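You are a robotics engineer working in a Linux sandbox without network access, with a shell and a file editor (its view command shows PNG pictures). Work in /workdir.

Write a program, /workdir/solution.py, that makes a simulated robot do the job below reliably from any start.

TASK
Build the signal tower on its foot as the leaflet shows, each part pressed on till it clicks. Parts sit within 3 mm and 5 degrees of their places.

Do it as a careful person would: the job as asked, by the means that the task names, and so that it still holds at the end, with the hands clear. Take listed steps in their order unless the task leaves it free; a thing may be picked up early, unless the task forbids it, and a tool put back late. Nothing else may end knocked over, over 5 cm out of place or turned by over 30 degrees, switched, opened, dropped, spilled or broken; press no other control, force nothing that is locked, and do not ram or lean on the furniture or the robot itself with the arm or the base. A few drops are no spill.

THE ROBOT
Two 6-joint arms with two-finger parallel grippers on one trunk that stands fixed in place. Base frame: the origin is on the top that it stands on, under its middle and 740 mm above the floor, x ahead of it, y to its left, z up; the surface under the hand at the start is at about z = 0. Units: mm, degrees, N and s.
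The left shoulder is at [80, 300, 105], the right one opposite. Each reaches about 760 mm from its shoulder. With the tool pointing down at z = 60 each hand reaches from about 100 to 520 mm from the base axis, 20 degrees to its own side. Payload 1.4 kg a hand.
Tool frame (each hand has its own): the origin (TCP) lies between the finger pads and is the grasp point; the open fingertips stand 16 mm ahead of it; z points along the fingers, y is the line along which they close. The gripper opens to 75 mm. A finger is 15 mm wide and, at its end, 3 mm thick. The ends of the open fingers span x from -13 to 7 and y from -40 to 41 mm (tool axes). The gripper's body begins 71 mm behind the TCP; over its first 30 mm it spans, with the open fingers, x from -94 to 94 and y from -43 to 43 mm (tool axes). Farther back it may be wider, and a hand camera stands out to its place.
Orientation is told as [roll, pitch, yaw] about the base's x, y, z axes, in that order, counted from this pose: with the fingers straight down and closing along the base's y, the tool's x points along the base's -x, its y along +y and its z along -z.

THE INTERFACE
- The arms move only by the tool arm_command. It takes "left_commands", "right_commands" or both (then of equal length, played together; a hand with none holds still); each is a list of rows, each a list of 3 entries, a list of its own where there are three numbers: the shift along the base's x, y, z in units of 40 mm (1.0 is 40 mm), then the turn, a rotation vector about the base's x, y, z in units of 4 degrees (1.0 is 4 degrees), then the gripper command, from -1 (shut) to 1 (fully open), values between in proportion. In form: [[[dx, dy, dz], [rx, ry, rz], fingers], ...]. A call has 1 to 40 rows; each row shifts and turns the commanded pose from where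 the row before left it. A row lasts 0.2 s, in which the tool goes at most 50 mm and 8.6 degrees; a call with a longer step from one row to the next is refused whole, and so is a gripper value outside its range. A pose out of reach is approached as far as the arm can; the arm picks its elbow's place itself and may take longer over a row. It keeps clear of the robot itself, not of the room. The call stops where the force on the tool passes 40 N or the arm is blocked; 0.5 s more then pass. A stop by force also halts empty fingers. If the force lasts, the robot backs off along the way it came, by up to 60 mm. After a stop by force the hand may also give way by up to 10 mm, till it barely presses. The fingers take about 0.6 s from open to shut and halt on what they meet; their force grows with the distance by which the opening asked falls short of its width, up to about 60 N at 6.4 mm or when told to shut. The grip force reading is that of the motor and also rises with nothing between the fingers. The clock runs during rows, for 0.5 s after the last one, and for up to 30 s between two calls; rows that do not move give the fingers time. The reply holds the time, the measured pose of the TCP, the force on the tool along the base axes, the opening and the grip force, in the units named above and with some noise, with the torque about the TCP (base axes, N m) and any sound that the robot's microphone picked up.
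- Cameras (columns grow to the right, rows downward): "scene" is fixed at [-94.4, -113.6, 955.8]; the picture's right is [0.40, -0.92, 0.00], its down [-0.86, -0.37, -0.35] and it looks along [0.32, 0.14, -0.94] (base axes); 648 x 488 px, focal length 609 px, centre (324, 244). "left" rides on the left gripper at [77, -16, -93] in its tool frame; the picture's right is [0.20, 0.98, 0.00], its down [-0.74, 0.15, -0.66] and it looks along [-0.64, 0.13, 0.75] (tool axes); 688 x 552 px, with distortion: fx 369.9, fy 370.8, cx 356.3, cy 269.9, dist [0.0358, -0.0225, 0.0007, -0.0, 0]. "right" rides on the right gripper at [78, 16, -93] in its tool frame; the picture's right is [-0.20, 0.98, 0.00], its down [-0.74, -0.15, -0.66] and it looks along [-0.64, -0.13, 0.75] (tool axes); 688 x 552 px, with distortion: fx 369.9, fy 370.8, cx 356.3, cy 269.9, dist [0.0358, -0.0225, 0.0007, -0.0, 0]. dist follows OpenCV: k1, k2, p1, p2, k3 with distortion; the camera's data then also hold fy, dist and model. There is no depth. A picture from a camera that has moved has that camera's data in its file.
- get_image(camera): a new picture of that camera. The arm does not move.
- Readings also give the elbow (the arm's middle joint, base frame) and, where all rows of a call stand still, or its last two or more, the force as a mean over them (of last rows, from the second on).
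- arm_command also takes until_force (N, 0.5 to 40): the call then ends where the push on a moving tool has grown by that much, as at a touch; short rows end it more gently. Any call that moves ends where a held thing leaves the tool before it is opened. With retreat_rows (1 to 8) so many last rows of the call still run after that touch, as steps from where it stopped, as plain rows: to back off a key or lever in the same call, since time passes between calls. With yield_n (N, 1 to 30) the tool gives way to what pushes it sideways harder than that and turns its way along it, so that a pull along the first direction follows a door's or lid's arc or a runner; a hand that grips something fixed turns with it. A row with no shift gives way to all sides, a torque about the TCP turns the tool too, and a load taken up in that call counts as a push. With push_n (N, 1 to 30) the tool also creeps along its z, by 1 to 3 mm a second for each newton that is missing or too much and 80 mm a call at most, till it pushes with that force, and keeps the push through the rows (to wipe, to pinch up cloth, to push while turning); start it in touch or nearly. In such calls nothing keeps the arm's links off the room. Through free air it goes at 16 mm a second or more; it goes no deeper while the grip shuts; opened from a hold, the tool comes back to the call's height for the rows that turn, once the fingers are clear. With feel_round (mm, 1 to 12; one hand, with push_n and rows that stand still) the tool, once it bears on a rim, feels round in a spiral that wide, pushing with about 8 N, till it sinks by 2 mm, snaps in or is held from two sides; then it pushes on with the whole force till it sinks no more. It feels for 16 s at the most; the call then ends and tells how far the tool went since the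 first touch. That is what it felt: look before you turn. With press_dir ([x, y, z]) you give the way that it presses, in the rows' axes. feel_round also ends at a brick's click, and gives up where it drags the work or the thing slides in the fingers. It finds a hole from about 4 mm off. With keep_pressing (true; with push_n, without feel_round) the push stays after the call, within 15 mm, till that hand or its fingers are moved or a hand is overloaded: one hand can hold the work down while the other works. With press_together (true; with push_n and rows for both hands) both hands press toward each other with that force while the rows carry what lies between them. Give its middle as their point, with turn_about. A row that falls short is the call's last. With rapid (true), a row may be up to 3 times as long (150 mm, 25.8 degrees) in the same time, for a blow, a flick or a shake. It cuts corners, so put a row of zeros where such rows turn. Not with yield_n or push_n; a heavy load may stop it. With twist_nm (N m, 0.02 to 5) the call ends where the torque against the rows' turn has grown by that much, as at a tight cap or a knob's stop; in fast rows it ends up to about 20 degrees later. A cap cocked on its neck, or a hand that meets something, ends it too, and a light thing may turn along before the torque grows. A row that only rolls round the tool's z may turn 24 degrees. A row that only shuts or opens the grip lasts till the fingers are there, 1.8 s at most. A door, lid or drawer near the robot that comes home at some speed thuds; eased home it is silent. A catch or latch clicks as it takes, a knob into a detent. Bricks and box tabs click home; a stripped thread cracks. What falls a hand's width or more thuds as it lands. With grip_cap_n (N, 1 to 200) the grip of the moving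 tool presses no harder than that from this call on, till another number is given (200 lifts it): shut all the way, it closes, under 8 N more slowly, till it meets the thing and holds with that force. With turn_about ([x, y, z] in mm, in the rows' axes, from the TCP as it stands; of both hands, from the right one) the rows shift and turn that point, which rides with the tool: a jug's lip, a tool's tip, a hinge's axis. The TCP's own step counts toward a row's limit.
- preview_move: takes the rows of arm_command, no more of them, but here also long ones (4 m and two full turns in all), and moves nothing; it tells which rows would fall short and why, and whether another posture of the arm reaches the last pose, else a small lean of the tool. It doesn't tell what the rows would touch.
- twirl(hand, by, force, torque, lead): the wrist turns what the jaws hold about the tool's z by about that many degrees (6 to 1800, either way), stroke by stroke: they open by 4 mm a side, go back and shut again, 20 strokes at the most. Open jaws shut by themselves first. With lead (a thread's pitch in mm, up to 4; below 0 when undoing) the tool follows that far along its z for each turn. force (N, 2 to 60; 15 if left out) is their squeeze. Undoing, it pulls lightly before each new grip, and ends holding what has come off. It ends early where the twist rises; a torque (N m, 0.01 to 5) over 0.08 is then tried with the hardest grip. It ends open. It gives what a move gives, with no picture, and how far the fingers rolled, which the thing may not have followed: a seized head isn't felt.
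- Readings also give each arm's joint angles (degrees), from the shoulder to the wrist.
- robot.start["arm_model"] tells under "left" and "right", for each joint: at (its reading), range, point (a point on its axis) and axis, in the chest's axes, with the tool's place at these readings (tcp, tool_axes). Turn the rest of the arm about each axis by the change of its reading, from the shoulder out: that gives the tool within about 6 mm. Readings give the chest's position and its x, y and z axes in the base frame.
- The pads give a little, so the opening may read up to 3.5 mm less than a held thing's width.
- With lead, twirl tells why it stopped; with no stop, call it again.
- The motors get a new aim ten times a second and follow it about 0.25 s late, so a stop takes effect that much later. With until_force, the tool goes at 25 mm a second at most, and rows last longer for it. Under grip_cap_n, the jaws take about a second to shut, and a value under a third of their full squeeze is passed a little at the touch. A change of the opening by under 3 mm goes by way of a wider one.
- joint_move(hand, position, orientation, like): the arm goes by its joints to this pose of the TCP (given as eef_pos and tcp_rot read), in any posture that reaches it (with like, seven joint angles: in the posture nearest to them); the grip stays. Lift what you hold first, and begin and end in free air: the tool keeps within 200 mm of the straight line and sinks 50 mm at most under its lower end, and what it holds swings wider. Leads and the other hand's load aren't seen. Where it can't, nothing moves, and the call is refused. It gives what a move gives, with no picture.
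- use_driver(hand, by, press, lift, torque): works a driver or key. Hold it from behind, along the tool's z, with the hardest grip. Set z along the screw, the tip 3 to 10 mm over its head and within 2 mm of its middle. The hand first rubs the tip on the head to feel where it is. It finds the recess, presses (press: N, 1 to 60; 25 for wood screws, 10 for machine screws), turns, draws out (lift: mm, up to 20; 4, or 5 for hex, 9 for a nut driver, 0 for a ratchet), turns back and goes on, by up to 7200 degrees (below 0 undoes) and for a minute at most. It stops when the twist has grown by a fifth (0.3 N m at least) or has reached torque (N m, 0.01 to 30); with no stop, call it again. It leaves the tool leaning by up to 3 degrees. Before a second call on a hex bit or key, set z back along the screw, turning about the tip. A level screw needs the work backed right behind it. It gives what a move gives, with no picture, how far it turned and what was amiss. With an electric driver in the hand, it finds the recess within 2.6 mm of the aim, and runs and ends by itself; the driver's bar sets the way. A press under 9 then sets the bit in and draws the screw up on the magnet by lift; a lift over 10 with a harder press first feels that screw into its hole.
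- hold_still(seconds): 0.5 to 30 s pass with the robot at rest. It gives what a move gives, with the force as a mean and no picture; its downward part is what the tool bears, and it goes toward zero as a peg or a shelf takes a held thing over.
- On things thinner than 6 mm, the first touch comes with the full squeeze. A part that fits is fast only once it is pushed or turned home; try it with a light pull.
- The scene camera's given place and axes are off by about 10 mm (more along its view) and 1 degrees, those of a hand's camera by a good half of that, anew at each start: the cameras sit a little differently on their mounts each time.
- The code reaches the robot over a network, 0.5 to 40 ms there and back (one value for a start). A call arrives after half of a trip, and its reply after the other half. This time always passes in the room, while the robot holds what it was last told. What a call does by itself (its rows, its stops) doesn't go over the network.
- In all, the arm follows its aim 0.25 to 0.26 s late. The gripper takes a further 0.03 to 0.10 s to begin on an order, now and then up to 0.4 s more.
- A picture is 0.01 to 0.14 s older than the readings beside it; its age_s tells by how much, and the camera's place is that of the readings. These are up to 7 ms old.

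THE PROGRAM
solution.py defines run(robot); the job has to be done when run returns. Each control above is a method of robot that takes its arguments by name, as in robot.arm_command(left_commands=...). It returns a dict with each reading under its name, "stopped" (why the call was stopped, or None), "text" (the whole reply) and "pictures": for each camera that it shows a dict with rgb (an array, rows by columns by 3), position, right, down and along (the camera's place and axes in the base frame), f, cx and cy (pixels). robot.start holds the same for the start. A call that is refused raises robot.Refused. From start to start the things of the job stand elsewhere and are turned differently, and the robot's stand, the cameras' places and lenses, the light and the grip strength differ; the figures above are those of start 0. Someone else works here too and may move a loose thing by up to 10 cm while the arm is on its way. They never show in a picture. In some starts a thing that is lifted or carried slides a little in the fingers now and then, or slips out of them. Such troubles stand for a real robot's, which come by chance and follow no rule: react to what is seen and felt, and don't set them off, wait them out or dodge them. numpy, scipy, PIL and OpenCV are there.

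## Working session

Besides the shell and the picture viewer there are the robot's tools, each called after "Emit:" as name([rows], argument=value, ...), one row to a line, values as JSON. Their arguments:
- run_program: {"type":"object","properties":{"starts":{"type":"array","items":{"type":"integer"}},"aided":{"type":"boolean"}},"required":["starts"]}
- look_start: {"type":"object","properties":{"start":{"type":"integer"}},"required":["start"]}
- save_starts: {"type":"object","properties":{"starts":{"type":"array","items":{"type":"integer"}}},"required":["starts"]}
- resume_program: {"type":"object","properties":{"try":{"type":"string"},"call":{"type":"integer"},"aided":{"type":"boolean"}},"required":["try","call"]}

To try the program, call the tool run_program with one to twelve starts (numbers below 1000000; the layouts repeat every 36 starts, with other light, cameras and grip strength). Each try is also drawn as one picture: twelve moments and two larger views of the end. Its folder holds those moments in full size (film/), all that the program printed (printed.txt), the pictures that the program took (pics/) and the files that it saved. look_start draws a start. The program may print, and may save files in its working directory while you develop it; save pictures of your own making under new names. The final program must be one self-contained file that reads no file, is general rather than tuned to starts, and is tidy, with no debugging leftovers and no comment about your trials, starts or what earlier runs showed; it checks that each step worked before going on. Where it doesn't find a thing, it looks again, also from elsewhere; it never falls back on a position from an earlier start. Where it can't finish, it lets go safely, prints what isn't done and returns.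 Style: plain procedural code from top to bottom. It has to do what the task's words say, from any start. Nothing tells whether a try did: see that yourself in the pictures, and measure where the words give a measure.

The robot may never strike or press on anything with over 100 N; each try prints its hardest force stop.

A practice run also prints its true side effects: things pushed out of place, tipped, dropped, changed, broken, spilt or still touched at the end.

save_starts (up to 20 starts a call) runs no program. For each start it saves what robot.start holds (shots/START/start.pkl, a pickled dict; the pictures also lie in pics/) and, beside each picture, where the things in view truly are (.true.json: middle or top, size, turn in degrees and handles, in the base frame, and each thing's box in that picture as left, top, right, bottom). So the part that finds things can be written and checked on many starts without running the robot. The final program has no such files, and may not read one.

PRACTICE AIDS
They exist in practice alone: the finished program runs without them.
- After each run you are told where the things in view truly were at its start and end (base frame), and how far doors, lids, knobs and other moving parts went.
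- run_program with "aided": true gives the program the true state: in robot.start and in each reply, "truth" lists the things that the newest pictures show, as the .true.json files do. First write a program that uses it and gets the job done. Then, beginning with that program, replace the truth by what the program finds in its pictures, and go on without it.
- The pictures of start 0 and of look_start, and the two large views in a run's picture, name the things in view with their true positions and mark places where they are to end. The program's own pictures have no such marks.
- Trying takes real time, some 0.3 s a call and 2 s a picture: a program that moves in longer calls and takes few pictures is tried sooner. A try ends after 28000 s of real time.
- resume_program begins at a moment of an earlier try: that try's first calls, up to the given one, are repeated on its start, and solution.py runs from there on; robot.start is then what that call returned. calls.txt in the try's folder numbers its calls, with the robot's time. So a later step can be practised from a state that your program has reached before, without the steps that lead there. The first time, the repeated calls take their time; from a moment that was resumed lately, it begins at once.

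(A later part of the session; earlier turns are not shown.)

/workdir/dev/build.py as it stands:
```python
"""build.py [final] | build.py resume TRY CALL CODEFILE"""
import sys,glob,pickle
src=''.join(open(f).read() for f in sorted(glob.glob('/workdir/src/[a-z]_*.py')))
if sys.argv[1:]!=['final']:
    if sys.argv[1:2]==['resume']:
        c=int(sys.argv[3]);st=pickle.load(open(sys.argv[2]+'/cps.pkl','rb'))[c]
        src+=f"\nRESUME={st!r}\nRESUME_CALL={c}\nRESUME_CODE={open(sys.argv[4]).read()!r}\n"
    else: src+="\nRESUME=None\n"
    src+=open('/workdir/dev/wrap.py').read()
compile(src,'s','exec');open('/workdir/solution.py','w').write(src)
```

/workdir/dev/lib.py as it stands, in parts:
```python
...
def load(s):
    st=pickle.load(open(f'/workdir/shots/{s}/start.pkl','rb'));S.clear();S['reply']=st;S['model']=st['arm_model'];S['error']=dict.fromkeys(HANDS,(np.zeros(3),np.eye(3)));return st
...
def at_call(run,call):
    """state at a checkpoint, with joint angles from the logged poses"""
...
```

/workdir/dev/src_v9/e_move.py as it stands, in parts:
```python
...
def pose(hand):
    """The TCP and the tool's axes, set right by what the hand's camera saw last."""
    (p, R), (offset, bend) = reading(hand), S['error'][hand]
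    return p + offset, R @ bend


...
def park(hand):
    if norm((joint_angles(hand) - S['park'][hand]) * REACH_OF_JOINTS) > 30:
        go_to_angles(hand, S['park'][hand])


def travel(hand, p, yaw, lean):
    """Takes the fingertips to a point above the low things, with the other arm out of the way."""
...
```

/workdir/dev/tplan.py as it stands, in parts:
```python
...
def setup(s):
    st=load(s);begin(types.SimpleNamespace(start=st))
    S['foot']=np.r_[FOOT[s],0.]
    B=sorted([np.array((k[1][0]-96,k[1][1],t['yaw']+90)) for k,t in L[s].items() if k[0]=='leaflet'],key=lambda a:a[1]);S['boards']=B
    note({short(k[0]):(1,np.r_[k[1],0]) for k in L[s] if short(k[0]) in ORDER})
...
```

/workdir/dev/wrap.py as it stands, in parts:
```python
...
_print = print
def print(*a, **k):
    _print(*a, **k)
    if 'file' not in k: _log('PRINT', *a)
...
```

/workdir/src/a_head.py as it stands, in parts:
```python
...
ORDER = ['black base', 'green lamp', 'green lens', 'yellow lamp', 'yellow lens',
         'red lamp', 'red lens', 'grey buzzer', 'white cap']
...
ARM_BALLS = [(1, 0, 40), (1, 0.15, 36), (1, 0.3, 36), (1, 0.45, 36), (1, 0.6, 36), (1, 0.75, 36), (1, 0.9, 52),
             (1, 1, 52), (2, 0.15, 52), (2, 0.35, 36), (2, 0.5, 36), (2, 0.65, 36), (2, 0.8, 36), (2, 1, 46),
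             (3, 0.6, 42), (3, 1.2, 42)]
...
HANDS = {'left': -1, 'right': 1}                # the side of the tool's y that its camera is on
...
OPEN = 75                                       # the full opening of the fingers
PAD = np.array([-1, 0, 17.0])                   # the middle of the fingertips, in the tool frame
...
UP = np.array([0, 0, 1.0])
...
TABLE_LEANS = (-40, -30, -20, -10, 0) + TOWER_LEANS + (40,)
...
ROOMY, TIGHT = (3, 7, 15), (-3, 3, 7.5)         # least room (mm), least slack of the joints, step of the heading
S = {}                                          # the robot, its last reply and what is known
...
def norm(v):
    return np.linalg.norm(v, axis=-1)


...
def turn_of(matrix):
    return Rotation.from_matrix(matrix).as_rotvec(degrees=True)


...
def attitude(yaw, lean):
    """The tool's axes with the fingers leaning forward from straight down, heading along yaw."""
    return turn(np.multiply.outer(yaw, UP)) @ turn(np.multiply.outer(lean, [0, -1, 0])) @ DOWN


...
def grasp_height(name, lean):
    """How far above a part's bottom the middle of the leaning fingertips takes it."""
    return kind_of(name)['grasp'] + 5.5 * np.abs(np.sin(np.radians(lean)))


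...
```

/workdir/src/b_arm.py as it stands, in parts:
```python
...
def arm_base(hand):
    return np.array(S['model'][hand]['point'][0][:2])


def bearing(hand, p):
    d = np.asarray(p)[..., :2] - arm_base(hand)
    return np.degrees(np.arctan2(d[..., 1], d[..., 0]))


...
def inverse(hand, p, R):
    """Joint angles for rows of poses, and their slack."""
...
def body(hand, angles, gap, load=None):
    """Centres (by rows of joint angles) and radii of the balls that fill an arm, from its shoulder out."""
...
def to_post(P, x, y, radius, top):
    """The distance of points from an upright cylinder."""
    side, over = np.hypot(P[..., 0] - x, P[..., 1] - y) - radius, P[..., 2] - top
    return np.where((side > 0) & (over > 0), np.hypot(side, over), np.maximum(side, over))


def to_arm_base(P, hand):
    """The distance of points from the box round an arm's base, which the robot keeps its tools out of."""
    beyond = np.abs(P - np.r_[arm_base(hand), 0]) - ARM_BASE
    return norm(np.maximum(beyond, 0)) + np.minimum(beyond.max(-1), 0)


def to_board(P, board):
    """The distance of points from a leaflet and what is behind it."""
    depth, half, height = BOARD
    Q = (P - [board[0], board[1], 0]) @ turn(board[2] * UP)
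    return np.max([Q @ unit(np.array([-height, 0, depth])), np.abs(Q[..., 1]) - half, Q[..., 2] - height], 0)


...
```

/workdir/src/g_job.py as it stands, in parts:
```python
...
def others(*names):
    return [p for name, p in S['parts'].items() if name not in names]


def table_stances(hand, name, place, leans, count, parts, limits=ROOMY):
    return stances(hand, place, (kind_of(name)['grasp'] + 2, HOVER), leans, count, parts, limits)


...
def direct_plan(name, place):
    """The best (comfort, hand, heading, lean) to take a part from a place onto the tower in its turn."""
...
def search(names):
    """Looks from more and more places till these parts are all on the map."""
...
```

Emit:
resume_program(try="062_start300", call=45, aided=true)

```text
start 300: the program ran to its end; ended at 187 s after 82 calls; force stops 0; side effects: none; picture: runs/064_start300/film.png
truly, at the start (base frame, mm): black terminal base middle [185.0, 224.0, 15.0], turned -148.0 degrees; green lamp unit middle [137.0, -241.0, 19.0], turned 2.0 degrees; green lens middle [-1.0, 141.0, 19.0], turned 143.0 degrees; yellow lamp unit middle [279.0, 221.0, 19.0], turned -100.0 degrees; yellow lens middle [350.0, -174.0, 19.0], turned 56.0 degrees; red lamp unit middle [118.0, -34.0, 19.0], turned 70.0 degrees; red lens middle [261.0, -203.0, 19.0], turned -89.0 degrees; grey buzzer middle [104.0, -120.0, 14.0], turned 159.0 degrees; white top cap middle [280.0, 83.0, 9.0], turned -134.0 degrees; orange finger pin middle [270.0, 355.0, 24.0], turned -90.0 degrees; orange finger pin middle [270.0, 395.0, 24.0], turned -90.0 degrees; brass air fitting middle [175.0, 458.0, 20.0], turned -90.0 degrees; leaflet middle [528.0, -24.0, 133.0], turned -87.0 degrees; leaflet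 middle [499.0, 620.0, 133.0], turned -90.0 degrees
truly, at the end (base frame, mm): black terminal base middle [230.0, -80.0, 41.0], turned 131.0 degrees; green lamp unit middle [142.0, -317.0, 19.0], turned 5.0 degrees; green lens middle [-1.0, 141.0, 19.0], turned 143.0 degrees; yellow lamp unit middle [279.0, 221.0, 19.0], turned -100.0 degrees; yellow lens middle [350.0, -174.0, 19.0], turned 56.0 degrees; red lamp unit middle [118.0, -34.0, 19.0], turned 70.0 degrees; red lens middle [261.0, -203.0, 19.0], turned -89.0 degrees; grey buzzer middle [104.0, -120.0, 14.0], turned 159.0 degrees; white top cap middle [280.0, 83.0, 9.0], turned -134.0 degrees; orange finger pin middle [270.0, 355.0, 24.0], turned -90.0 degrees; orange finger pin middle [270.0, 395.0, 24.0], turned -90.0 degrees; orange finger pin middle [270.0, 435.0, 24.0], turned -90.0 degrees; brass air fitting middle [175.0, 412.0, 20.0], turned -90.0 degrees; orange finger pin middle [270.0, 475.0, 24.0], turned -90.0 degrees; brass air fitting middle [175.0, 458.0, 20.0], turned -90.0 degrees; leaflet middle [499.0, 620.0, 133.0], turned -90.0 degrees
the green lamp is not where it was
[51] right hand out of reach, approached as far as the arm can: row 4 (row 4: joint 4 at its end (1 is at the shoulder); short by 4.0 mm and 0.0 degrees)
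[97] right hand out of reach, approached as far as the arm can: row 3 (row 3: the arm would meet the robot's body; short by 12.0 mm and 0.0 degrees)
the right arm stopped: out of reach
[105] right hand out of reach, approached as far as the arm can: row 3 (row 3: the arm would meet the robot's body; short by 11.0 mm and 0.0 degrees)
the right arm stopped: out of reach
[113] right hand out of reach, approached as far as the arm can: row 3 (row 3: the arm would meet the robot's body; short by 11.0 mm and 0.0 degrees)
the right arm stopped: out of reach
[122] right hand out of reach, approached as far as the arm can: row 3 (row 3: the arm would meet the robot's body; short by 7.0 mm and 0.0 degrees)
the right arm stopped: out of reach
no hand can get at the green lamp
[127] right hand out of reach, approached as far as the arm can: row 1 (row 1: the arm would meet the robot's body; short by 6.0 mm and 0.0 degrees)
END built 1 snaps 1 pops 0 calls 127 pics 35 real 182 cpu 35
```

```bash
cd /workdir; W=180 dev/lg 064_start300 46 127 'locate\|pic \|PARK' | head -120; python3 - <<'E'
exec(open('/workdir/dev/lib.py').read())
at_call('062_start300',52)
np.set_printoptions(precision=1,suppress=True)
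m=S['model']['right']
for k in ('at','range','point','axis','tcp','tool_axes'): print(k,np.array(m[k]).tolist())
E
```

```text
[46] PICK right green lamp -38.5 -30
[46] TRAVEL right [156.0,-254.2,68.0] -38.5 -30
[47]    mv l 20 [23.7,458.4,97.2] > [258.5,373.4,190.7] [0.1,-19.8,20.0] F [1.9,1.0,1.8] g 0.0
[48]    mv r 11 [-107.5,47.8,-105.3] > [163.3,-250.6,83.9] [-0.8,29.0,-38.0] F [0.9,0.7,1.5] g 75.0
[49] PRINT the green lamp is not where it was
[49] BACK_OFF
[50]    mv r 3 [0.0,0.0,0.0] > [163.2,-250.6,83.9] [-0.9,29.0,-38.0] F [-0.3,0.8,0.2] g 75.0
[51]    mv r 6 [0.0,0.0,50.0] > [162.0,-250.9,112.8] [-1.1,29.3,-38.3] F [0.0,-0.1,-1.2] g 75.0 right hand out of reach, approached as far as the arm can: row 4 (row 4: joint 4 at 
[51] PRINT [51] right hand out of reach, approached as far as the arm can: row 4 (row 4: joint 4 at its end (1 is at the shoulder); short by 4.0 mm and 0.0 degrees)
[51] STEP built 1 snaps 1 pops 0
[51] SEARCH ['green lamp']
[52] TRAVEL right [200.0,-160.0,125.0] 45.0 10
[53]    mv r 16 [35.8,95.8,30.7] > [196.2,-154.9,145.0] [-0.5,-10.2,45.0] F [-0.2,-0.6,-0.3] g 75.0
[55] TRAVEL left [200.0,160.0,125.0] -45.0 10
[56]    mv r 8 [73.8,-145.1,45.0] > [272.3,-299.8,188.8] [-0.4,-20.3,0.5] F [0.2,0.4,-0.2] g 75.0
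[57]    mv l 12 [-59.3,-215.8,-47.0] > [197.3,158.5,143.4] [-2.2,-9.1,-44.7] F [1.0,0.2,0.7] g 74.8
[59] TRAVEL right [200.0,-330.0,125.0] -27.1 10
[60]    mv l 12 [60.0,213.3,46.6] > [257.7,371.5,190.2] [-0.3,-20.4,20.2] F [1.9,-0.4,1.9] g 74.8
[61]    mv r 5 [-75.3,-20.5,-45.5] > [198.3,-319.5,144.6] [-0.5,-10.7,-26.3] F [1.1,-0.3,0.6] g 75.0
[63] TRAVEL left [200.0,330.0,125.0] 27.1 10
[64]    mv r 5 [71.7,19.5,45.4] > [267.9,-302.5,189.7] [-0.1,-19.7,-1.0] F [-2.4,-1.3,-2.4] g 75.0
[65]    mv l 4 [-60.2,-48.2,-46.3] > [199.8,321.5,145.3] [-2.3,-9.4,27.3] F [1.2,0.6,2.3] g 74.8
[67] TRAVEL right [200.0,0.0,125.0] 65.0 10
[68]    mv l 4 [57.5,50.3,44.7] > [256.2,372.1,188.3] [0.2,-19.5,20.4] F [-1.3,-0.2,-2.3] g 74.8
[69]    mv r 13 [-69.7,306.2,-46.2] > [198.8,4.1,144.8] [-0.7,-10.6,65.6] F [-1.1,-3.1,-2.0] g 75.0
[71] TRAVEL right [200.0,-460.0,125.0] -48.8 10
[72]    mv r 21 [-0.8,-453.5,-1.3] > [198.3,-446.8,142.6] [-1.2,-10.8,-47.7] F [2.0,-1.2,0.9] g 75.0
[74] TRAVEL left [200.0,460.0,125.0] 48.8 10
[75]    mv r 9 [71.7,146.8,47.4] > [269.5,-303.2,189.2] [0.2,-19.9,-0.8] F [-0.4,0.3,-1.8] g 75.0
[76]    mv l 6 [-58.3,80.1,-45.0] > [196.9,453.2,143.6] [-2.3,-9.6,49.4] F [0.2,-1.3,-1.0] g 74.8
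[78] TRAVEL right [240.0,-160.0,125.0] 157.9 -20
[79]    mv l 6 [60.4,-81.4,46.4] > [257.1,370.9,188.9] [-0.1,-20.1,19.6] F [-0.4,-0.1,-1.6] g 74.8
[80]    mv r 27 [-33.5,152.7,-46.2] > [235.2,-148.2,144.8] [-0.8,19.4,158.1] F [0.6,0.6,1.9] g 75.0
[82] TRAVEL left [240.0,160.0,125.0] 82.1 -20
[83]    mv r 27 [34.8,-151.8,45.2] > [270.7,-300.2,188.6] [-0.3,-19.7,1.0] F [-1.1,-0.3,-1.7] g 75.0
[84]    mv l 13 [-15.7,-211.1,-45.9] > [241.2,161.0,141.5] [-1.8,20.3,82.6] F [2.3,-0.3,1.4] g 74.8
[86] TRAVEL right [240.0,-330.0,125.0] 110.5 -20
[87]    mv l 13 [16.1,210.8,48.5] > [258.6,369.8,190.9] [-0.2,-19.6,20.5] F [0.8,-0.7,0.8] g 74.8
[88]    mv r 20 [-31.7,-17.4,-45.3] > [239.0,-315.8,143.7] [-0.8,18.9,110.3] F [0.7,-0.7,0.6] g 75.0
[90] PICK right green lamp -58.9 -30
[90] TRAVEL right [151.3,-349.7,68.0] -58.9 -30
[91]    mv r 30 [-83.1,-32.7,-58.6] > [155.1,-351.6,83.9] [-0.1,29.5,-57.5] F [1.1,-1.1,0.3] g 75.0
[92]   see_part green lamp [134.8,-327.9,0.0] err [-0.6,-7.7,3.3] bend [-0.3,0.7,0.7]
[93]    mv r 1 [-4.2,5.6,0.0] > [150.9,-346.7,84.3] [-0.2,29.2,-58.2] F [2.4,-1.2,1.4] g 75.0
[94]    mv r 2 [-4.1,7.5,-24.3] > [146.3,-336.1,61.5] [0.2,29.8,-58.2] F [-0.6,0.5,1.8] g 75.0
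[95]    mv r 2 [0.4,-2.1,-1.1] > [147.3,-338.1,60.7] [0.1,29.9,-58.6] F [-0.3,0.4,0.4] g 75.0
[96]   see_part green lamp [135.4,-329.1,0.0] err [-0.6,-7.7,3.9] bend [-0.2,0.7,0.8]
[97]    mv r 3 [-6.5,8.7,-39.6] > [142.2,-333.4,33.7] [0.3,29.5,-58.4] F [-0.9,-0.3,1.1] g 75.0 right hand out of reach, approached as far as the arm can: row 3 (row 3: the arm wou
[97] PRINT [97] right hand out of reach, approached as far as the arm can: row 3 (row 3: the arm would meet the robot's body; short by 12.0 mm and 0.0 degrees)
[97] PRINT the right arm stopped: out of reach
[97] BACK_OFF
[98]    mv r 3 [0.0,0.0,0.0] > [142.2,-333.4,33.7] [0.3,29.5,-58.4] F [-0.3,-0.5,0.7] g 75.0
[99]    mv r 6 [0.0,0.0,50.0] > [143.6,-333.3,81.0] [0.3,29.2,-58.2] F [0.1,0.8,-1.3] g 75.0
[99] STEP built 1 snaps 1 pops 0
[99] SEARCH ['green lamp']
[100] PICK right green lamp -66.1 -40
[100] TRAVEL right [152.3,-367.2,68.0] -66.1 -40
[101]    mv r 3 [13.4,-35.5,-3.2] > [157.1,-369.7,77.0] [0.1,38.7,-65.4] F [-0.6,2.1,-0.5] g 75.0
[102]   see_part green lamp [133.5,-329.2,0.0] err [-0.6,-7.7,3.1] bend [0.4,0.0,1.3]
[103]    mv r 2 [-7.4,13.0,-18.5] > [149.6,-355.5,60.4] [1.0,40.7,-65.0] F [-0.8,-0.4,0.9] g 75.0
[104]   see_part green lamp [133.8,-328.2,0.0] err [-0.6,-7.7,3.4] bend [0.5,0.1,1.4]
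[105]    mv r 4 [-9.8,22.6,-39.6] > [144.3,-343.6,39.5] [1.8,40.3,-64.0] F [-0.3,-0.6,2.1] g 75.0 right hand out of reach, approached as far as the arm can: row 3 (row 3: the arm w
[105] PRINT [105] right hand out of reach, approached as far as the arm can: row 3 (row 3: the arm would meet the robot's body; short by 11.0 mm and 0.0 degrees)
[105] PRINT the right arm stopped: out of reach
[105] BACK_OFF
[106]    mv r 3 [0.0,0.0,0.0] > [144.2,-343.9,38.8] [1.8,40.3,-64.0] F [-1.3,-0.4,0.4] g 75.0
[107]    mv r 6 [0.0,0.0,50.0] > [145.1,-344.8,88.1] [1.9,40.0,-64.2] F [0.9,-0.2,-0.8] g 75.0
[107] STEP built 1 snaps 1 pops 0
[107] SEARCH ['green lamp']
[108] PICK right green lamp -58.4 -30
[108] TRAVEL right [144.8,-346.2,68.0] -58.4 -30
[109]    mv r 3 [4.3,-0.2,-8.3] > [149.0,-342.9,81.3] [1.9,30.4,-56.6] F [0.8,-2.1,0.6] g 75.0
[110]   see_part green lamp [135.2,-328.1,0.0] err [-0.6,-7.7,3.9] bend [-0.0,0.9,1.0]
[111]    mv r 2 [-1.7,3.7,-21.9] > [147.6,-338.4,59.5] [0.7,28.9,-57.0] F [0.2,-0.9,0.6] g 75.0
[112]   see_part green lamp [135.1,-328.1,0.0] err [-0.6,-7.7,3.6] bend [-0.1,0.9,1.0]
[113]    mv r 3 [-7.0,10.0,-38.2] > [142.3,-331.2,31.7] [0.3,29.0,-56.9] F [-0.4,0.3,0.9] g 75.0 right hand out of reach, approached as far as the arm can: row 3 (row 3: the arm wo
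[113] PRINT [113] right hand out of reach, approached as far as the arm can: row 3 (row 3: the arm would meet the robot's body; short by 11.0 mm and 0.0 degrees)
[113] PRINT the right arm stopped: out of reach
[113] BACK_OFF
[114]    mv r 3 [0.0,0.0,0.0] > [142.3,-331.2,31.7] [0.3,29.0,-56.9] F [-1.0,0.1,2.1] g 75.0
[115]    mv r 6 [0.0,0.0,50.0] > [143.2,-333.2,79.1] [0.2,28.9,-57.4] F [0.1,1.2,-1.6] g 75.0
[115] STEP built 1 snaps 1 pops 0
[115] SEARCH ['green lamp']
[116] PICK right green lamp -65.5 -40
[116] TRAVEL right [152.4,-366.0,68.0] -65.5 -40
[117]    mv r 3 [14.0,-34.4,-1.1] > [155.9,-368.4,77.4] [0.0,38.3,-64.6] F [-0.7,1.8,0.2] g 75.0
[118]   see_part green lamp [133.9,-329.2,0.0] err [-0.6,-7.7,3.1] bend [0.3,0.2,1.4]
[119]    mv r 2 [-5.4,11.8,-18.8] > [150.4,-355.7,61.5] [1.3,40.4,-64.0] F [-0.2,-0.1,1.3] g 75.0
[120]    mv r 2 [0.1,-0.6,-2.0] > [151.0,-356.1,59.2] [1.4,40.7,-64.1] F [-0.5,-0.2,1.6] g 75.0
[121]   see_part green lamp [133.7,-328.3,0.0] err [-0.6,-7.7,3.4] bend [0.4,0.2,1.4]
[122]    mv r 4 [-11.1,23.2,-38.4] > [143.6,-343.3,37.4] [1.8,40.2,-63.2] F [0.6,-1.1,0.8] g 75.0 right hand out of reach, approached as far as the arm can: row 3 (row 3: the arm w
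[122] PRINT [122] right hand out of reach, approached as far as the arm can: row 3 (row 3: the arm would meet the robot's body; short by 7.0 mm and 0.0 degrees)
[122] PRINT the right arm stopped: out of reach
[122] BACK_OFF
[123]    mv r 3 [0.0,0.0,0.0] > [143.6,-343.2,37.4] [1.8,40.3,-63.2] F [0.8,-1.9,-0.1] g 75.0
[124]    mv r 6 [0.0,0.0,50.0] > [144.2,-343.0,84.4] [1.9,39.9,-63.3] F [-0.5,0.0,-1.8] g 75.0
[124] STEP built 1 snaps 1 pops 0
[124] SEARCH ['green lamp']
[125] PRINT no hand can get at the green lamp
[125] BACK_OFF
[126]    mv r 3 [0.0,0.0,0.0] > [144.3,-343.1,84.5] [1.9,39.9,-63.3] F [-0.4,-0.4,-1.6] g 75.0
[127]    mv r 6 [0.0,0.0,50.0] > [144.2,-343.1,86.5] [1.9,39.8,-63.3] F [-0.9,0.0,-0.7] g 75.0 right hand out of reach, approached as far as the arm can: row 1 (row 1: the arm woul
[127] PRINT [127] right hand out of reach, approached as far as the arm can: row 1 (row 1: the arm would meet the robot's body; short by 6.0 mm and 0.0 degrees)
at [0.24, 24.83, 0.0, 72.84, 82.04, 89.77, 0.45]
range [[-148.0, 173.0], [-88.0, 118.0], [0.0, 0.0], [2.0, 175.0], [-88.0, 88.0], [2.0, 178.0], [-118.0, 118.0]]
point [[60.0, -300.0, -40.9], [80.0, -299.9, 0.0], [80.0, -299.9, 0.0], [190.8, -299.4, 239.6], [441.7, -298.4, 266.4], [481.5, -298.3, 192.6], [442.2, -298.3, 157.1]]
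axis [[0.0, 0.0, 1.0], [-0.0041, 1.0, 0.0], [0.0, 0.0, 0.0], [-0.0041, 1.0, 0.0], [-0.0041, 1.0, 0.0], [-1.0, -0.0041, -0.0051], [0.0051, 0.0041, -1.0]]
tcp [398.9, -297.6, 25.9]
tool_axes [[-1.0, 0.0038, -0.0051], [0.0038, 1.0, 0.0041], [0.0051, 0.0041, -1.0]]
```

```bash
cd /workdir; ls runs/062_start300; cat dev/lib.py; for r in runs/0{39,42,47,53,61,62}_*; do echo -n "$(basename $r): "; grep -h "PRINT.*\(been moved\|not where\)" $r/log.txt | head -2 | tr '\n' ' '; echo; done | grep PRINT | cut -c1-150; ls shots | wc -l; ls shots/0
```

```text
calls.txt
cps.pkl
film
film.png
log.txt
looks.pkl
pics
printed.txt
solution.py
import glob,pickle,json,numpy as np,cv2,sys,time
src=''.join(open(f).read() for f in sorted(glob.glob('/workdir/src/[a-z]_*.py')))
exec(compile(src,'sol','exec'),globals())
STARTS=sorted(int(f.split('/')[-2]) for f in glob.glob('/workdir/shots/*/start.pkl'))
def load(s):
    st=pickle.load(open(f'/workdir/shots/{s}/start.pkl','rb'));S.clear();S['reply']=st;S['model']=st['arm_model'];S['error']=dict.fromkeys(HANDS,(np.zeros(3),np.eye(3)));return st
def truth(s,cam='scene'):
    return json.load(open(f'/workdir/shots/{s}/pics/000_{cam}.true.json'))['things']
def short(n):
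    return {'black terminal base':'black base','white top cap':'white cap'}.get(n,n.replace(' unit',''))
def mont(ims,out='/workdir/dev/v.png',cols=4,sc=0.7):
    ims=[cv2.resize(i,None,fx=sc,fy=sc,interpolation=cv2.INTER_AREA if sc<1 else cv2.INTER_CUBIC) for i in ims]
    H=max(i.shape[0] for i in ims);W=max(i.shape[1] for i in ims)
    rows=(len(ims)+cols-1)//cols
    o=np.zeros((rows*H,cols*W,3),np.uint8)
    for k,i in enumerate(ims): o[k//cols*H:k//cols*H+i.shape[0],k%cols*W:k%cols*W+i.shape[1]]=i
    cv2.imwrite(out,o[:,:,::-1])
def looks(run):
    out={}
    with open(glob.glob(f'/workdir/runs/{run}*/looks.pkl')[0],'rb') as f:
        while 1:
            try: l=pickle.load(f)
            except EOFError: return out
            out[l['call']]=l
def restore(l):
    S.clear();S.update(pickle.loads(l['S']));S['reply']=l['reply'];S.setdefault('foot yaw',0);pic=dict(l['pic'],rgb=cv2.imdecode(l['jpg'],1))
    v=view_of(pic);v['rgb']=pic['rgb']
    return dict(v,p=v['p']+S['scene shift']) if l['cam']=='scene' else on_hand(v,l['cam'])
def draw(v,items,sc=2.5,half=120,txt=''):
    """items: (view,shape,fit)"""
    D=[]
    for w,sh,f in items:
        P,uv,n=placed(w,sh,f['p'],f['R']);off,g=nearest_edges(w,uv,n,1.5);D.append((uv,(np.abs(off)<.9)&(g>.025)))
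    U=np.vstack([d[0] for d in D]);c=((U.min(0)+U.max(0))/2).round()
    M=np.array([[-sc,0,sc*(c[0]+half)],[0,-sc,sc*(c[1]+half)]],float)
    im=cv2.warpAffine((255*(v['rgb']/255.)**0.7).astype(np.uint8),M,(int(2*half*sc),int(2*half*sc)),flags=cv2.INTER_CUBIC)
    for uv,ok in D:
        for u,o in zip(uv@M[:,:2].T+M[:,2],ok): cv2.circle(im,(int(u[0]*8),int(u[1]*8)),8,(0,255,255) if o else (255,0,255),-1,cv2.LINE_AA,3)
    cv2.putText(im,txt,(5,20),0,.6,(255,255,0),2)
    return im
def raw(l,sc=1):
    im=cv2.imdecode(l['jpg'],1);im=np.ascontiguousarray(im if l['cam']=='scene' else im[::-1,::-1]);cv2.putText(im,str(l['call']),(5,25),0,0.8,(255,255,0),2);return im
def at_call(run,call):
    """state at a checkpoint, with joint angles from the logged poses"""
    import re
    d=glob.glob(f'/workdir/runs/{run}*')[0];L=looks(run);l=L[max(c for c in L if c<=call)]
    cps=pickle.load(open(d+'/cps.pkl','rb'));S.clear();S.update(pickle.loads(cps[max(c for c in cps if c<=call)]));S['reply']=dict(l['reply'])
    for ln in open(d+'/log.txt'):
        m=re.match(r'\[(\d+)\]\s+mv (\w) \d+ \S+ > (\S+) (\S+) F \S+ g (\S+)',ln)
        if m and int(m[1])<=call:
            h={'l':'left','r':'right'}[m[2]];S['reply'].update({h+'_eef_pos':eval(m[3]),h+'_tcp_rot':eval(m[4]),h+'_finger_gap':float(m[5])})
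    for h in HANDS:
        p,R=pose(h);a,s=inverse(h,p[None],R[None]);j=np.zeros(7);j[JOINTS]=a[0];S['reply'][h+'_joint angles']=j
039_start126: [143] PRINT the green lens is not where it was [149] PRINT the green lens has been moved 
039_start133: [78] PRINT the green lens is not where it was 
039_start143: [15] PRINT the yellow lamp is not where it was [180] PRINT the red lamp is not where it was 
039_start159: [83] PRINT the green lamp is not where it was 
039_start177: [104] PRINT the yellow lamp is not where it was 
042_start180: [120] PRINT the yellow lamp is not where it was 
042_start204: [128] PRINT the yellow lamp is not where it was 
042_start214: [39] PRINT the black base has been moved 
042_start215: [100] PRINT the green lens is not where it was 
047_start219: [16] PRINT the yellow lamp has been moved [312] PRINT the white cap is not where it was 
047_start227: [82] PRINT the green lens is not where it was 
047_start232: [17] PRINT the black base is not where it was 
047_start234: [20] PRINT the grey buzzer is not where it was [59] PRINT the grey buzzer has been moved 
047_start240: [26] PRINT the white cap has been moved [248] PRINT the yellow lens is not where it was 
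053_start254: [251] PRINT the red lamp is not where it was 
053_start257: [232] PRINT the red lens is not where it was [237] PRINT the red lens has been moved 
053_start258: [16] PRINT the black base is not where it was [306] PRINT the grey buzzer has been moved 
053_start260: [17] PRINT the black base is not where it was 
053_start262: [166] PRINT the yellow lens is not where it was 
053_start265: [150] PRINT the yellow lamp has been moved 
061_start276: [76] PRINT the white cap has been moved [201] PRINT the yellow lens is not where it was 
061_start278: [75] PRINT the green lamp is not where it was 
061_start287: [240] PRINT the red lens is not where it was 
061_start316: [17] PRINT the black base is not where it was 
062_start288: [289] PRINT the white cap is not where it was 
062_start292: [282] PRINT the grey buzzer is not where it was [291] PRINT the grey buzzer has been moved 
062_start300: [49] PRINT the green lamp has been moved 
062_start302: [16] PRINT the green lens is not where it was 
062_start306: [20] PRINT the grey buzzer is not where it was 
062_start311: [78] PRINT the green lamp has been moved 
062_start312: [34] PRINT the black base has been moved [138] PRINT the white cap has been moved 
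062_start313: [20] PRINT the black base is not where it was 
76
pics
start.pkl
```

```bash
cd /workdir; cat dev/tplan.py | head -40; nproc
```

```text
exec(open('/workdir/dev/lib.py').read())
import types
L=pickle.load(open('/workdir/dev/layouts.pkl','rb'))
FOOT={0:(230,-30),1:(280,-30),2:(280,-130),3:(280,-80),4:(280,-130),5:(280,-30),6:(280,-80),7:(280,-30),8:(280,-130),9:(280,-130),10:(280,-130),11:(230,-130),12:(230,-80),13:(280,-30),14:(230,-30),15:(280,-30),16:(280,-30),17:(280,-30),18:(180,-30),19:(280,-30),20:(280,-30),21:(280,-30),22:(280,-130),23:(280,-130),24:(280,70),25:(280,-130),26:(280,-130),27:(280,-30),28:(280,-130),29:(280,-30),30:(280,-30),31:(280,-130),32:(280,-30),33:(230,-30),34:(230,120),35:(280,70)}
def setup(s):
    st=load(s);begin(types.SimpleNamespace(start=st))
    S['foot']=np.r_[FOOT[s],0.]
    B=sorted([np.array((k[1][0]-96,k[1][1],t['yaw']+90)) for k,t in L[s].items() if k[0]=='leaflet'],key=lambda a:a[1]);S['boards']=B
    note({short(k[0]):(1,np.r_[k[1],0]) for k in L[s] if short(k[0]) in ORDER})
if __name__=='__main__':
  for s in list(range(36))[int(sys.argv[1])::2]:
    setup(s);t=time.time();out=[]
    while S['built']<9:
        try: name,plan=next_pick()
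        except RuntimeError: name=ORDER[S['built']];out.append(f"NONE{S['parts'].pop(name)}");S['built']+=1;continue
        if name==ORDER[S['built']] and tower_stances(plan[1],S['built'],[plan[3]],(3,2,7.5)):
            out.append(f"{plan[1][0]}{plan[3]:.0f}/{plan[0]:.0f}");S['parts'].pop(name);S['built']+=1
        else:
            p=interim_spot(plan[1],name,plan[3])[0];out.append(f"[{ORDER.index(name)}{plan[1][0]}{plan[3]:.0f}/{plan[0]:.0f} {S['parts'][name][:2].astype(int).tolist()}>{p[:2].astype(int).tolist()}]".replace(', ',','));S['parts'][name]=p
    print(s,' '.join(out),'%.0fs'%(time.time()-t),flush=True)
2
```

```bash
cd /workdir; cat > dev/t82.py <<'E'
import sys
a=sys.argv[1];sys.argv=['x'];src_=open('/workdir/dev/tplan.py').read().split("if __name__")[0];exec(src_)
rng=np.random.default_rng(int(a));n=0;t0=time.time();cnt={}
while time.time()-t0<240:
    s=rng.integers(36);setup(s);k=rng.integers(9);name=ORDER[k]
    for m in ORDER[:k]: S['parts'].pop(m)
    S['built']=k;p0=S['parts'][name];t=rng.uniform(0,6.283);p=p0+rng.uniform(40,100)*np.array([np.cos(t),np.sin(t),0])
    if min([norm(p-q) for q in others(name)]+[99])<58 or norm(p-S['foot'])<85 or norm(p[:2])<75 or p[0]<-60 or min(to_arm_base(p+[0,0,10],h) for h in HANDS)<32 or min(to_board(p,b) for b in S['boards'])<32: continue
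    if not direct_plan(name,p0): S['built']=min(k,rng.integers(3))
    S['parts'][name]=p
    if any(table_stances(h,name,p,TABLE_LEANS,S['built'],others(name),ROOMY) for h in HANDS): r='roomy'
    elif any(table_stances(h,name,p,TABLE_LEANS,S['built'],others(name),TIGHT) for h in HANDS): r='tight'
    else: r='none'
    cnt[r]=cnt.get(r,0)+1
    if r!='roomy': print(r,s,name,p0[:2].round(),p[:2].round(),S['foot'][:2],flush=True)
print(cnt)
E
export OMP_NUM_THREADS=1; python3 dev/t82.py 0 > /tmp/a0 & python3 dev/t82.py 1 > /tmp/a1; wait; cat /tmp/a0 /tmp/a1 | grep '{'; cat /tmp/a0 /tmp/a1 | grep none | head -40; echo;  cat /tmp/a0 /tmp/a1 | grep tight | head -30
```

```text
{'roomy': 876, 'tight': 16, 'none': 2}
{'roomy': 879, 'tight': 16, 'none': 2}
none 12 green lens [ -1. 141.] [-36.  66.] [230. -80.]
none 12 green lens [ -1. 141.] [-46.  64.] [230. -80.]
{'roomy': 876, 'tight': 16, 'none': 2}
none 14 green lamp [ 155. -251.] [ 130. -295.] [230. -30.]
none 18 green lamp [ -18. -177.] [ -10. -272.] [180. -30.]
{'roomy': 879, 'tight': 16, 'none': 2}

tight 18 red lamp [88. 75.] [79.  3.] [180. -30.]
tight 2 green lamp [ 174. -394.] [ 141. -352.] [ 280. -130.]
tight 7 yellow lens [436. 160.] [476. 147.] [280. -30.]
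tight 4 red lens [ 136. -223.] [ 148. -308.] [ 280. -130.]
tight 34 green lens [203. 222.] [136. 254.] [230. 120.]
tight 12 red lamp [118. -34.] [ 73. -21.] [230. -80.]
tight 12 grey buzzer [ 104. -120.] [ 39. -65.] [230. -80.]
tight 34 yellow lamp [174. 337.] [136. 246.] [230. 120.]
tight 0 green lamp [  34. -101.] [ 79. -25.] [230. -30.]
tight 34 green lens [203. 222.] [160. 262.] [230. 120.]
tight 26 green lamp [ 170. -306.] [ 140. -266.] [ 280. -130.]
tight 32 red lamp [204. 370.] [137. 307.] [280. -30.]
tight 20 yellow lamp [196. 298.] [145. 258.] [280. -30.]
tight 8 black base [ 222. -343.] [ 144. -311.] [ 280. -130.]
tight 27 grey buzzer [  96. -140.] [ 40. -68.] [280. -30.]
tight 2 yellow lens [ 198. -213.] [ 152. -279.] [ 280. -130.]
{'roomy': 876, 'tight': 16, 'none': 2}
tight 20 yellow lamp [196. 298.] [137. 318.] [280. -30.]
tight 15 white cap [148. 251.] [141. 342.] [280. -30.]
tight 33 red lamp [-35. 116.] [ 28. 158.] [230. -30.]
tight 3 yellow lamp [195. 292.] [146. 319.] [280. -80.]
tight 14 green lamp [ 155. -251.] [ 156. -301.] [230. -30.]
tight 18 grey buzzer [ 162. -249.] [ 153. -320.] [180. -30.]
tight 5 green lamp [ 102. -157.] [ 159. -231.] [280. -30.]
tight 33 yellow lens [145.  17.] [ 83. -19.] [230. -30.]
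tight 32 black base [100. -99.] [ 29. -81.] [280. -30.]
tight 12 red lamp [118. -34.] [ 79. -23.] [230. -80.]
tight 24 white cap [153. 398.] [148. 303.] [280.  70.]
tight 6 red lens [ 146. -176.] [ 148. -264.] [280. -80.]
tight 27 yellow lens [161. 184.] [131. 267.] [280. -30.]
```

```bash
cd /workdir; cat > dev/r31.py <<'E'
import pickle
hand='right';park('left');S['error']=dict.fromkeys(HANDS,(np.zeros(3),np.eye(3)))
S['grip'][hand]=OPEN;travel(hand,np.array([260,-300,80.]),0,-20)
p0,R0=pose(hand);out=[]
for x,y in ((135,-300),(145,-300),(155,-300),(135,-340),(135,-260)):
  place=np.array([x,y,0.])
  for lean in (-40,-30,-20,-10,0):
    for sw in (-60,-45,-30,-15,0,15,30,45,60):
        yaw=bearing(hand,place)+sw;R=attitude(yaw,lean);low=grasp_height('green lamp',lean)
        g=place+low*UP-R@PAD
        P=[p0,np.array([260,y,80.]),g+[50,0,35],g]
        rows=[[((b-a)/40).tolist(),((turn_of(R@R0.T) if k==0 else np.zeros(3))/4).tolist(),1] for k,(a,b) in enumerate(zip(P,P[1:]))]
        try: t=S['robot'].preview_move(right_commands=rows)['text']
        except Exception as e: t='REF '+str(e)
        out.append((x,y,lean,sw,g,R,t))
pickle.dump(out,open('prev.pkl','wb'))
for o in out[:3]+out[20:23]: _print(o[:4],o[-1][:400])
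E
python3 dev/build.py resume runs/062_start300 45 dev/r31.py
```

```text
(no output)
```

Emit:
resume_program(try="062_start300", call=45, aided=true)

```text
start 300: the program ran to its end; ended at 63 s after 227 calls; force stops 0; side effects: none; picture: runs/065_start300/film.png
truly, at the start (base frame, mm): black terminal base middle [185.0, 224.0, 15.0], turned -148.0 degrees; green lamp unit middle [137.0, -241.0, 19.0], turned 2.0 degrees; green lens middle [-1.0, 141.0, 19.0], turned 143.0 degrees; yellow lamp unit middle [279.0, 221.0, 19.0], turned -100.0 degrees; yellow lens middle [350.0, -174.0, 19.0], turned 56.0 degrees; red lamp unit middle [118.0, -34.0, 19.0], turned 70.0 degrees; red lens middle [261.0, -203.0, 19.0], turned -89.0 degrees; grey buzzer middle [104.0, -120.0, 14.0], turned 159.0 degrees; white top cap middle [280.0, 83.0, 9.0], turned -134.0 degrees; orange finger pin middle [270.0, 355.0, 24.0], turned -90.0 degrees; orange finger pin middle [270.0, 395.0, 24.0], turned -90.0 degrees; brass air fitting middle [175.0, 458.0, 20.0], turned -90.0 degrees; leaflet middle [528.0, -24.0, 133.0], turned -87.0 degrees; leaflet middle [499.0, 620.0, 133.0], turned -90.0 degrees
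truly, at the end (base frame, mm): black terminal base middle [230.0, -80.0, 41.0], turned 131.0 degrees; green lamp unit middle [137.0, -241.0, 19.0], turned 2.0 degrees; green lens middle [-1.0, 141.0, 19.0], turned 143.0 degrees; yellow lamp unit middle [279.0, 221.0, 19.0], turned -100.0 degrees; yellow lens middle [350.0, -174.0, 19.0], turned 56.0 degrees; red lamp unit middle [118.0, -34.0, 19.0], turned 70.0 degrees; red lens middle [261.0, -203.0, 19.0], turned -89.0 degrees; grey buzzer middle [104.0, -120.0, 14.0], turned 159.0 degrees; white top cap middle [280.0, 83.0, 9.0], turned -134.0 degrees; orange finger pin middle [270.0, 355.0, 24.0], turned -90.0 degrees; orange finger pin middle [270.0, 395.0, 24.0], turned -90.0 degrees; orange finger pin middle [270.0, 435.0, 24.0], turned -90.0 degrees; brass air fitting middle [175.0, 412.0, 20.0], turned -90.0 degrees; orange finger pin middle [270.0, 475.0, 24.0], turned -90.0 degrees; brass air fitting middle [175.0, 458.0, 20.0], turned -90.0 degrees; leaflet middle [499.0, 620.0, 133.0], turned -90.0 degrees
(135, -300, -40, -60) right hand would fall short: row 3 (row 3: the arm would meet the robot's body; short by 4.0 mm and 0.0 degrees; no clear posture reaches the last pose from here; it does with the tool turned by [-6.0, 10.0, 10.0] degrees about the base axes)
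(135, -300, -40, -45) every row is in reach
(135, -300, -40, -30) right hand would fall short: row 1 (row 1: joint 4 at its end (1 is at the shoulder); short by 7.0 mm and 18.0 degrees; another posture of the arm reaches the last pose)
(135, -300, -20, -30) right hand would fall short: row 3 (row 3: the arm would meet the robot's body; short by 4.0 mm and 0.0 degrees; no clear posture reaches the last pose from here; it does with the tool turned by [-12.0, 7.0, 5.0] degrees about the base axes)
(135, -300, -20, -15) right hand would fall short: row 3 (row 3: the arm would meet the robot's body; short by 24.0 mm and 0.0 degrees; no clear posture reaches the last pose from here; it does with the tool turned by [-14.0, 4.0, 5.0] degrees about the base axes)
(135, -300, -20, 0) right hand would fall short: row 3 (row 3: the arm would meet the robot's body; short by 41.0 mm and 0.0 degrees; no clear posture reaches the last pose from here; it does with the tool turned by [-28.0, 0.0, 10.0] degrees about the base axes)
END built 1 snaps 1 pops 0 calls 272 pics 0 real 45 cpu 1
```

```bash
cd /workdir; cat > dev/t83.py <<'E'
exec(open('/workdir/dev/lib.py').read())
at_call('062_start300',45);S['error']=dict.fromkeys(HANDS,(np.zeros(3),np.eye(3)))
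out=pickle.load(open('runs/065_start300/prev.pkl','rb'))
hand='right';last=None
for x,y,lean,sw,g,R,t in out:
    a,sl=inverse(hand,g[None],R[None]);c,r=body(hand,a,OPEN);n=len(ARM_BALLS);tool,tr=c[:,n:],r[n:]
    arm=min((norm(tool-c[:,k,None])-rad-tr).min() for k,rad in enumerate((54,40,36,36,36,36)))
    box=(to_arm_base(tool,hand)+np.maximum(tr-12,0)-tr).min();post=(to_post(tool,*arm_base(hand),48,90)-tr).min()
    m=re.search(r'row 3: ([^;]*); short by ([\d.]+)',t)
    v='ok' if not m else ('B' if 'body' in m[1] else 'J')+str(int(float(m[2])))
    if 'row 1:' in t or 'row 2:' in t: v+='*'
    if (x,y,lean)!=last: print();print(x,y,'%3d'%lean,end=' |');last=(x,y,lean)
    print('%5s %3d,%3d,%3d|'%(v,arm,min(box,post),min(sl[0],99)),end='')
print()
E
python3 dev/t83.py
```

```text
135 -300 -40 |   B4   9, -6, 21|   ok   4,  3, 19|  ok*   0, 13, 18|  ok*  -5, 23, 18|  ok* -11, 33, 17|  ok* -15, 23, 18|  ok* -18, 13, 18|  B17 -20,  3, 19|  B23 -20, -6, 21|
135 -300 -30 |   B4   6, -6, 23|   ok   0,  2, 22|   ok -10, 12, 22|   B9 -19, 22, 21|  B22 -27, 32, 21|  B26 -33, 22, 21|  B27 -34, 12, 22|  B32 -30,  2, 22|  B30 -23, -6, 23|
135 -300 -20 |  B17  -9, -7, 24|   ok  -4,  1, 24|   B4 -15, 11, 24|  B24 -29, 21, 24|  B41 -42, 31, 24|  B46 -51, 21, 24|  B44 -45, 11, 24|  B42 -32,  1, 24|  B32 -19, -7, 24|
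135 -300 -10 |  B43 -25, -7, 23|  B10 -10,  1, 25|  B12 -18, 11, 26|  B38 -32, 20, 26|  B62 -48, 20, 26|  ok* -59, 20, 26|  B63 -43, 11, 26|  B50 -26,  1, 25|  B45 -25, -7, 23|
135 -300   0 |  B57 -40,-14, 20|  B34 -26, -2, 21|  B17 -16,  7, 22|  B52 -28,  6, 22|  ok* -40,  6, 22|  ok* -44,  6, 22|  ok* -31,  6, 22|  B48 -26, -2, 21|  B60 -40,-14, 20|
145 -300 -40 |   ok  17,  3, 20|   ok  13, 11, 19|  ok*   6, 21, 18|  ok*   0, 32, 17|  ok*  -5, 42, 17|  ok*  -9, 32, 17|  ok* -11, 21, 18|   B6 -11, 11, 19|  B13 -11,  3, 20|
145 -300 -30 |   ok  12,  2, 23|   ok   6, 11, 22|   ok  -2, 21, 21|   ok -11, 31, 21|  B11 -19, 40, 21|  B16 -24, 31, 21|  B18 -25, 21, 21|  B22 -22, 11, 22|  B20 -15,  2, 23|
145 -300 -20 |   ok  -2,  2, 25|   ok   0, 10, 25|   ok -10, 20, 25|  B14 -23, 30, 24|  B32 -36, 31, 24|  B37 -42, 30, 24|  B35 -38, 20, 25|  B33 -26, 10, 25|  B22 -13,  2, 25|
145 -300 -10 |  B29 -18,  1, 25|   ok  -3, 10, 26|   ok -17, 20, 27|  B29 -32, 20, 27|  B53 -46, 20, 27|  B57 -55, 20, 27|  B54 -40, 20, 27|  B41 -26, 10, 26|  B30 -18,  1, 25|
145 -300   0 |  B46 -33, -6, 21|  B22 -19,  5, 22|   B9 -15,  8, 23|  B45 -33,  6, 23|  ok* -46,  6, 23|  ok* -48,  6, 23|  ok* -37,  6, 23|  B38 -20,  5, 22|  B47 -33, -6, 21|
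155 -300 -40 |   ok  26, 12, 20|   ok  20, 21, 18|  ok*  13, 30, 17|  ok*   6, 41, 16|  ok*   1, 51, 16|  ok*  -2, 41, 16|  ok*  -4, 30, 17|   ok  -4, 21, 18|   ok  -3, 12, 20|
155 -300 -30 |   ok  19, 12, 23|   ok  14, 20, 22|   ok   5, 30, 21|   ok  -3, 40, 21|   ok -11, 44, 20|   B6 -16, 40, 21|   B8 -17, 30, 21|  B13 -14, 20, 22|  B10  -7, 12, 23|
155 -300 -20 |   ok   4, 11, 26|   ok   6, 19, 25|   ok  -5, 29, 25|   B4 -16, 33, 25|  B23 -28, 31, 24|  B28 -34, 31, 25|  B27 -30, 29, 25|  B24 -19, 19, 25|  B11  -8, 11, 26|
155 -300 -10 |  B14 -11, 11, 26|   ok   2, 19, 27|   ok -14, 23, 28|  B20 -30, 20, 28|  B45 -43, 20, 28|  B50 -48, 20, 28|  B47 -39, 20, 28|  B32 -24, 19, 27|  B16 -11, 11, 26|
155 -300   0 |  B33 -26,  1, 23|   B9 -12, 13, 24|   B9 -15,  9, 24|  B37 -35,  6, 25|  ok* -52,  6, 25|  ok* -55,  6, 25|  B64 -40,  6, 24|  B27 -21,  6, 24|  B36 -26,  1, 23|
135 -340 -40 |  B26  17,-18, 20|  B15  13, -8, 19|   ok   6,  0, 18|  ok*   0,  6, 17|  ok*  -5, 14, 17|  ok*  -9, 24, 17|  ok* -11, 21, 18|  ok* -11, 11, 19|  ok* -11,  3, 20|
135 -340 -30 |  B26  12,-17, 23|  B18   6, -8, 22|   B6  -2,  0, 21|   ok -11,  6, 21|  B10 -19, 14, 21|  B18 -24, 23, 21|  B19 -25, 21, 21|  B22 -22, 11, 22|  B23 -15,  2, 23|
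135 -340 -20 |  B26  -2,-16, 25|  B20   0,-10, 25|  B11 -10,  0, 25|  B13 -23,  5, 24|  B28 -36, 13, 24|  B38 -42, 23, 24|  B37 -38, 20, 25|  B40 -26, 10, 25|  B31 -13,  2, 25|
135 -340 -10 |  B45 -18,-15, 25|  B20  -3, -9, 26|  B17 -17, -5, 27|  B24 -32,  5, 27|  B44 -46, 13, 27|  B59 -55, 20, 27|  B59 -40, 20, 27|  B56 -26, 10, 26|  B27 -18,  1, 25|
135 -340   0 |  B57 -33,-12, 21|  B38 -19,-10, 22|  B20 -15, -8, 23|  B33 -33, -1, 23|  B59 -46,  6, 23|  ok* -48,  6, 23|  ok* -37,  6, 23|  ok* -20,  5, 22|  B41 -33, -6, 21|
135 -260 -40 |  ok*  17,  3, 20|  ok*  13, 11, 19|  ok*   6, 21, 18|  ok*   0, 24, 17|  ok*  -5, 14, 17|  ok*  -9,  6, 17|   B4 -11,  0, 18|  B18 -11, -8, 19|  B30 -11,-18, 20|
135 -260 -30 |   ok  12,  2, 23|   ok   6, 11, 22|   ok  -2, 21, 21|   ok -11, 23, 21|  B14 -19, 14, 21|  B19 -24,  6, 21|  B20 -25,  0, 21|  B23 -22, -8, 22|  B29 -15,-17, 23|
135 -260 -20 |   ok  -2,  2, 25|   ok   0, 10, 25|   ok -10, 20, 25|  B22 -23, 23, 24|  B37 -36, 13, 24|  B38 -42,  5, 24|  B39 -38,  0, 25|  B32 -26,-10, 25|  B29 -13,-16, 25|
135 -260 -10 |  B22 -18,  1, 25|   ok  -3, 10, 26|   ok -17, 20, 27|  B47 -32, 20, 27|  B60 -46, 13, 27|  B57 -55,  5, 27|  B51 -40, -5, 27|  B33 -26, -9, 26|  B47 -18,-15, 25|
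135 -260   0 |  B38 -33, -6, 21|  B19 -19,  5, 22|  B14 -15,  8, 23|  ok* -33,  6, 23|  ok* -46,  6, 23|  ok* -48, -1, 23|  B59 -37, -8, 23|  B42 -20,-10, 22|  B59 -33,-12, 21|
```

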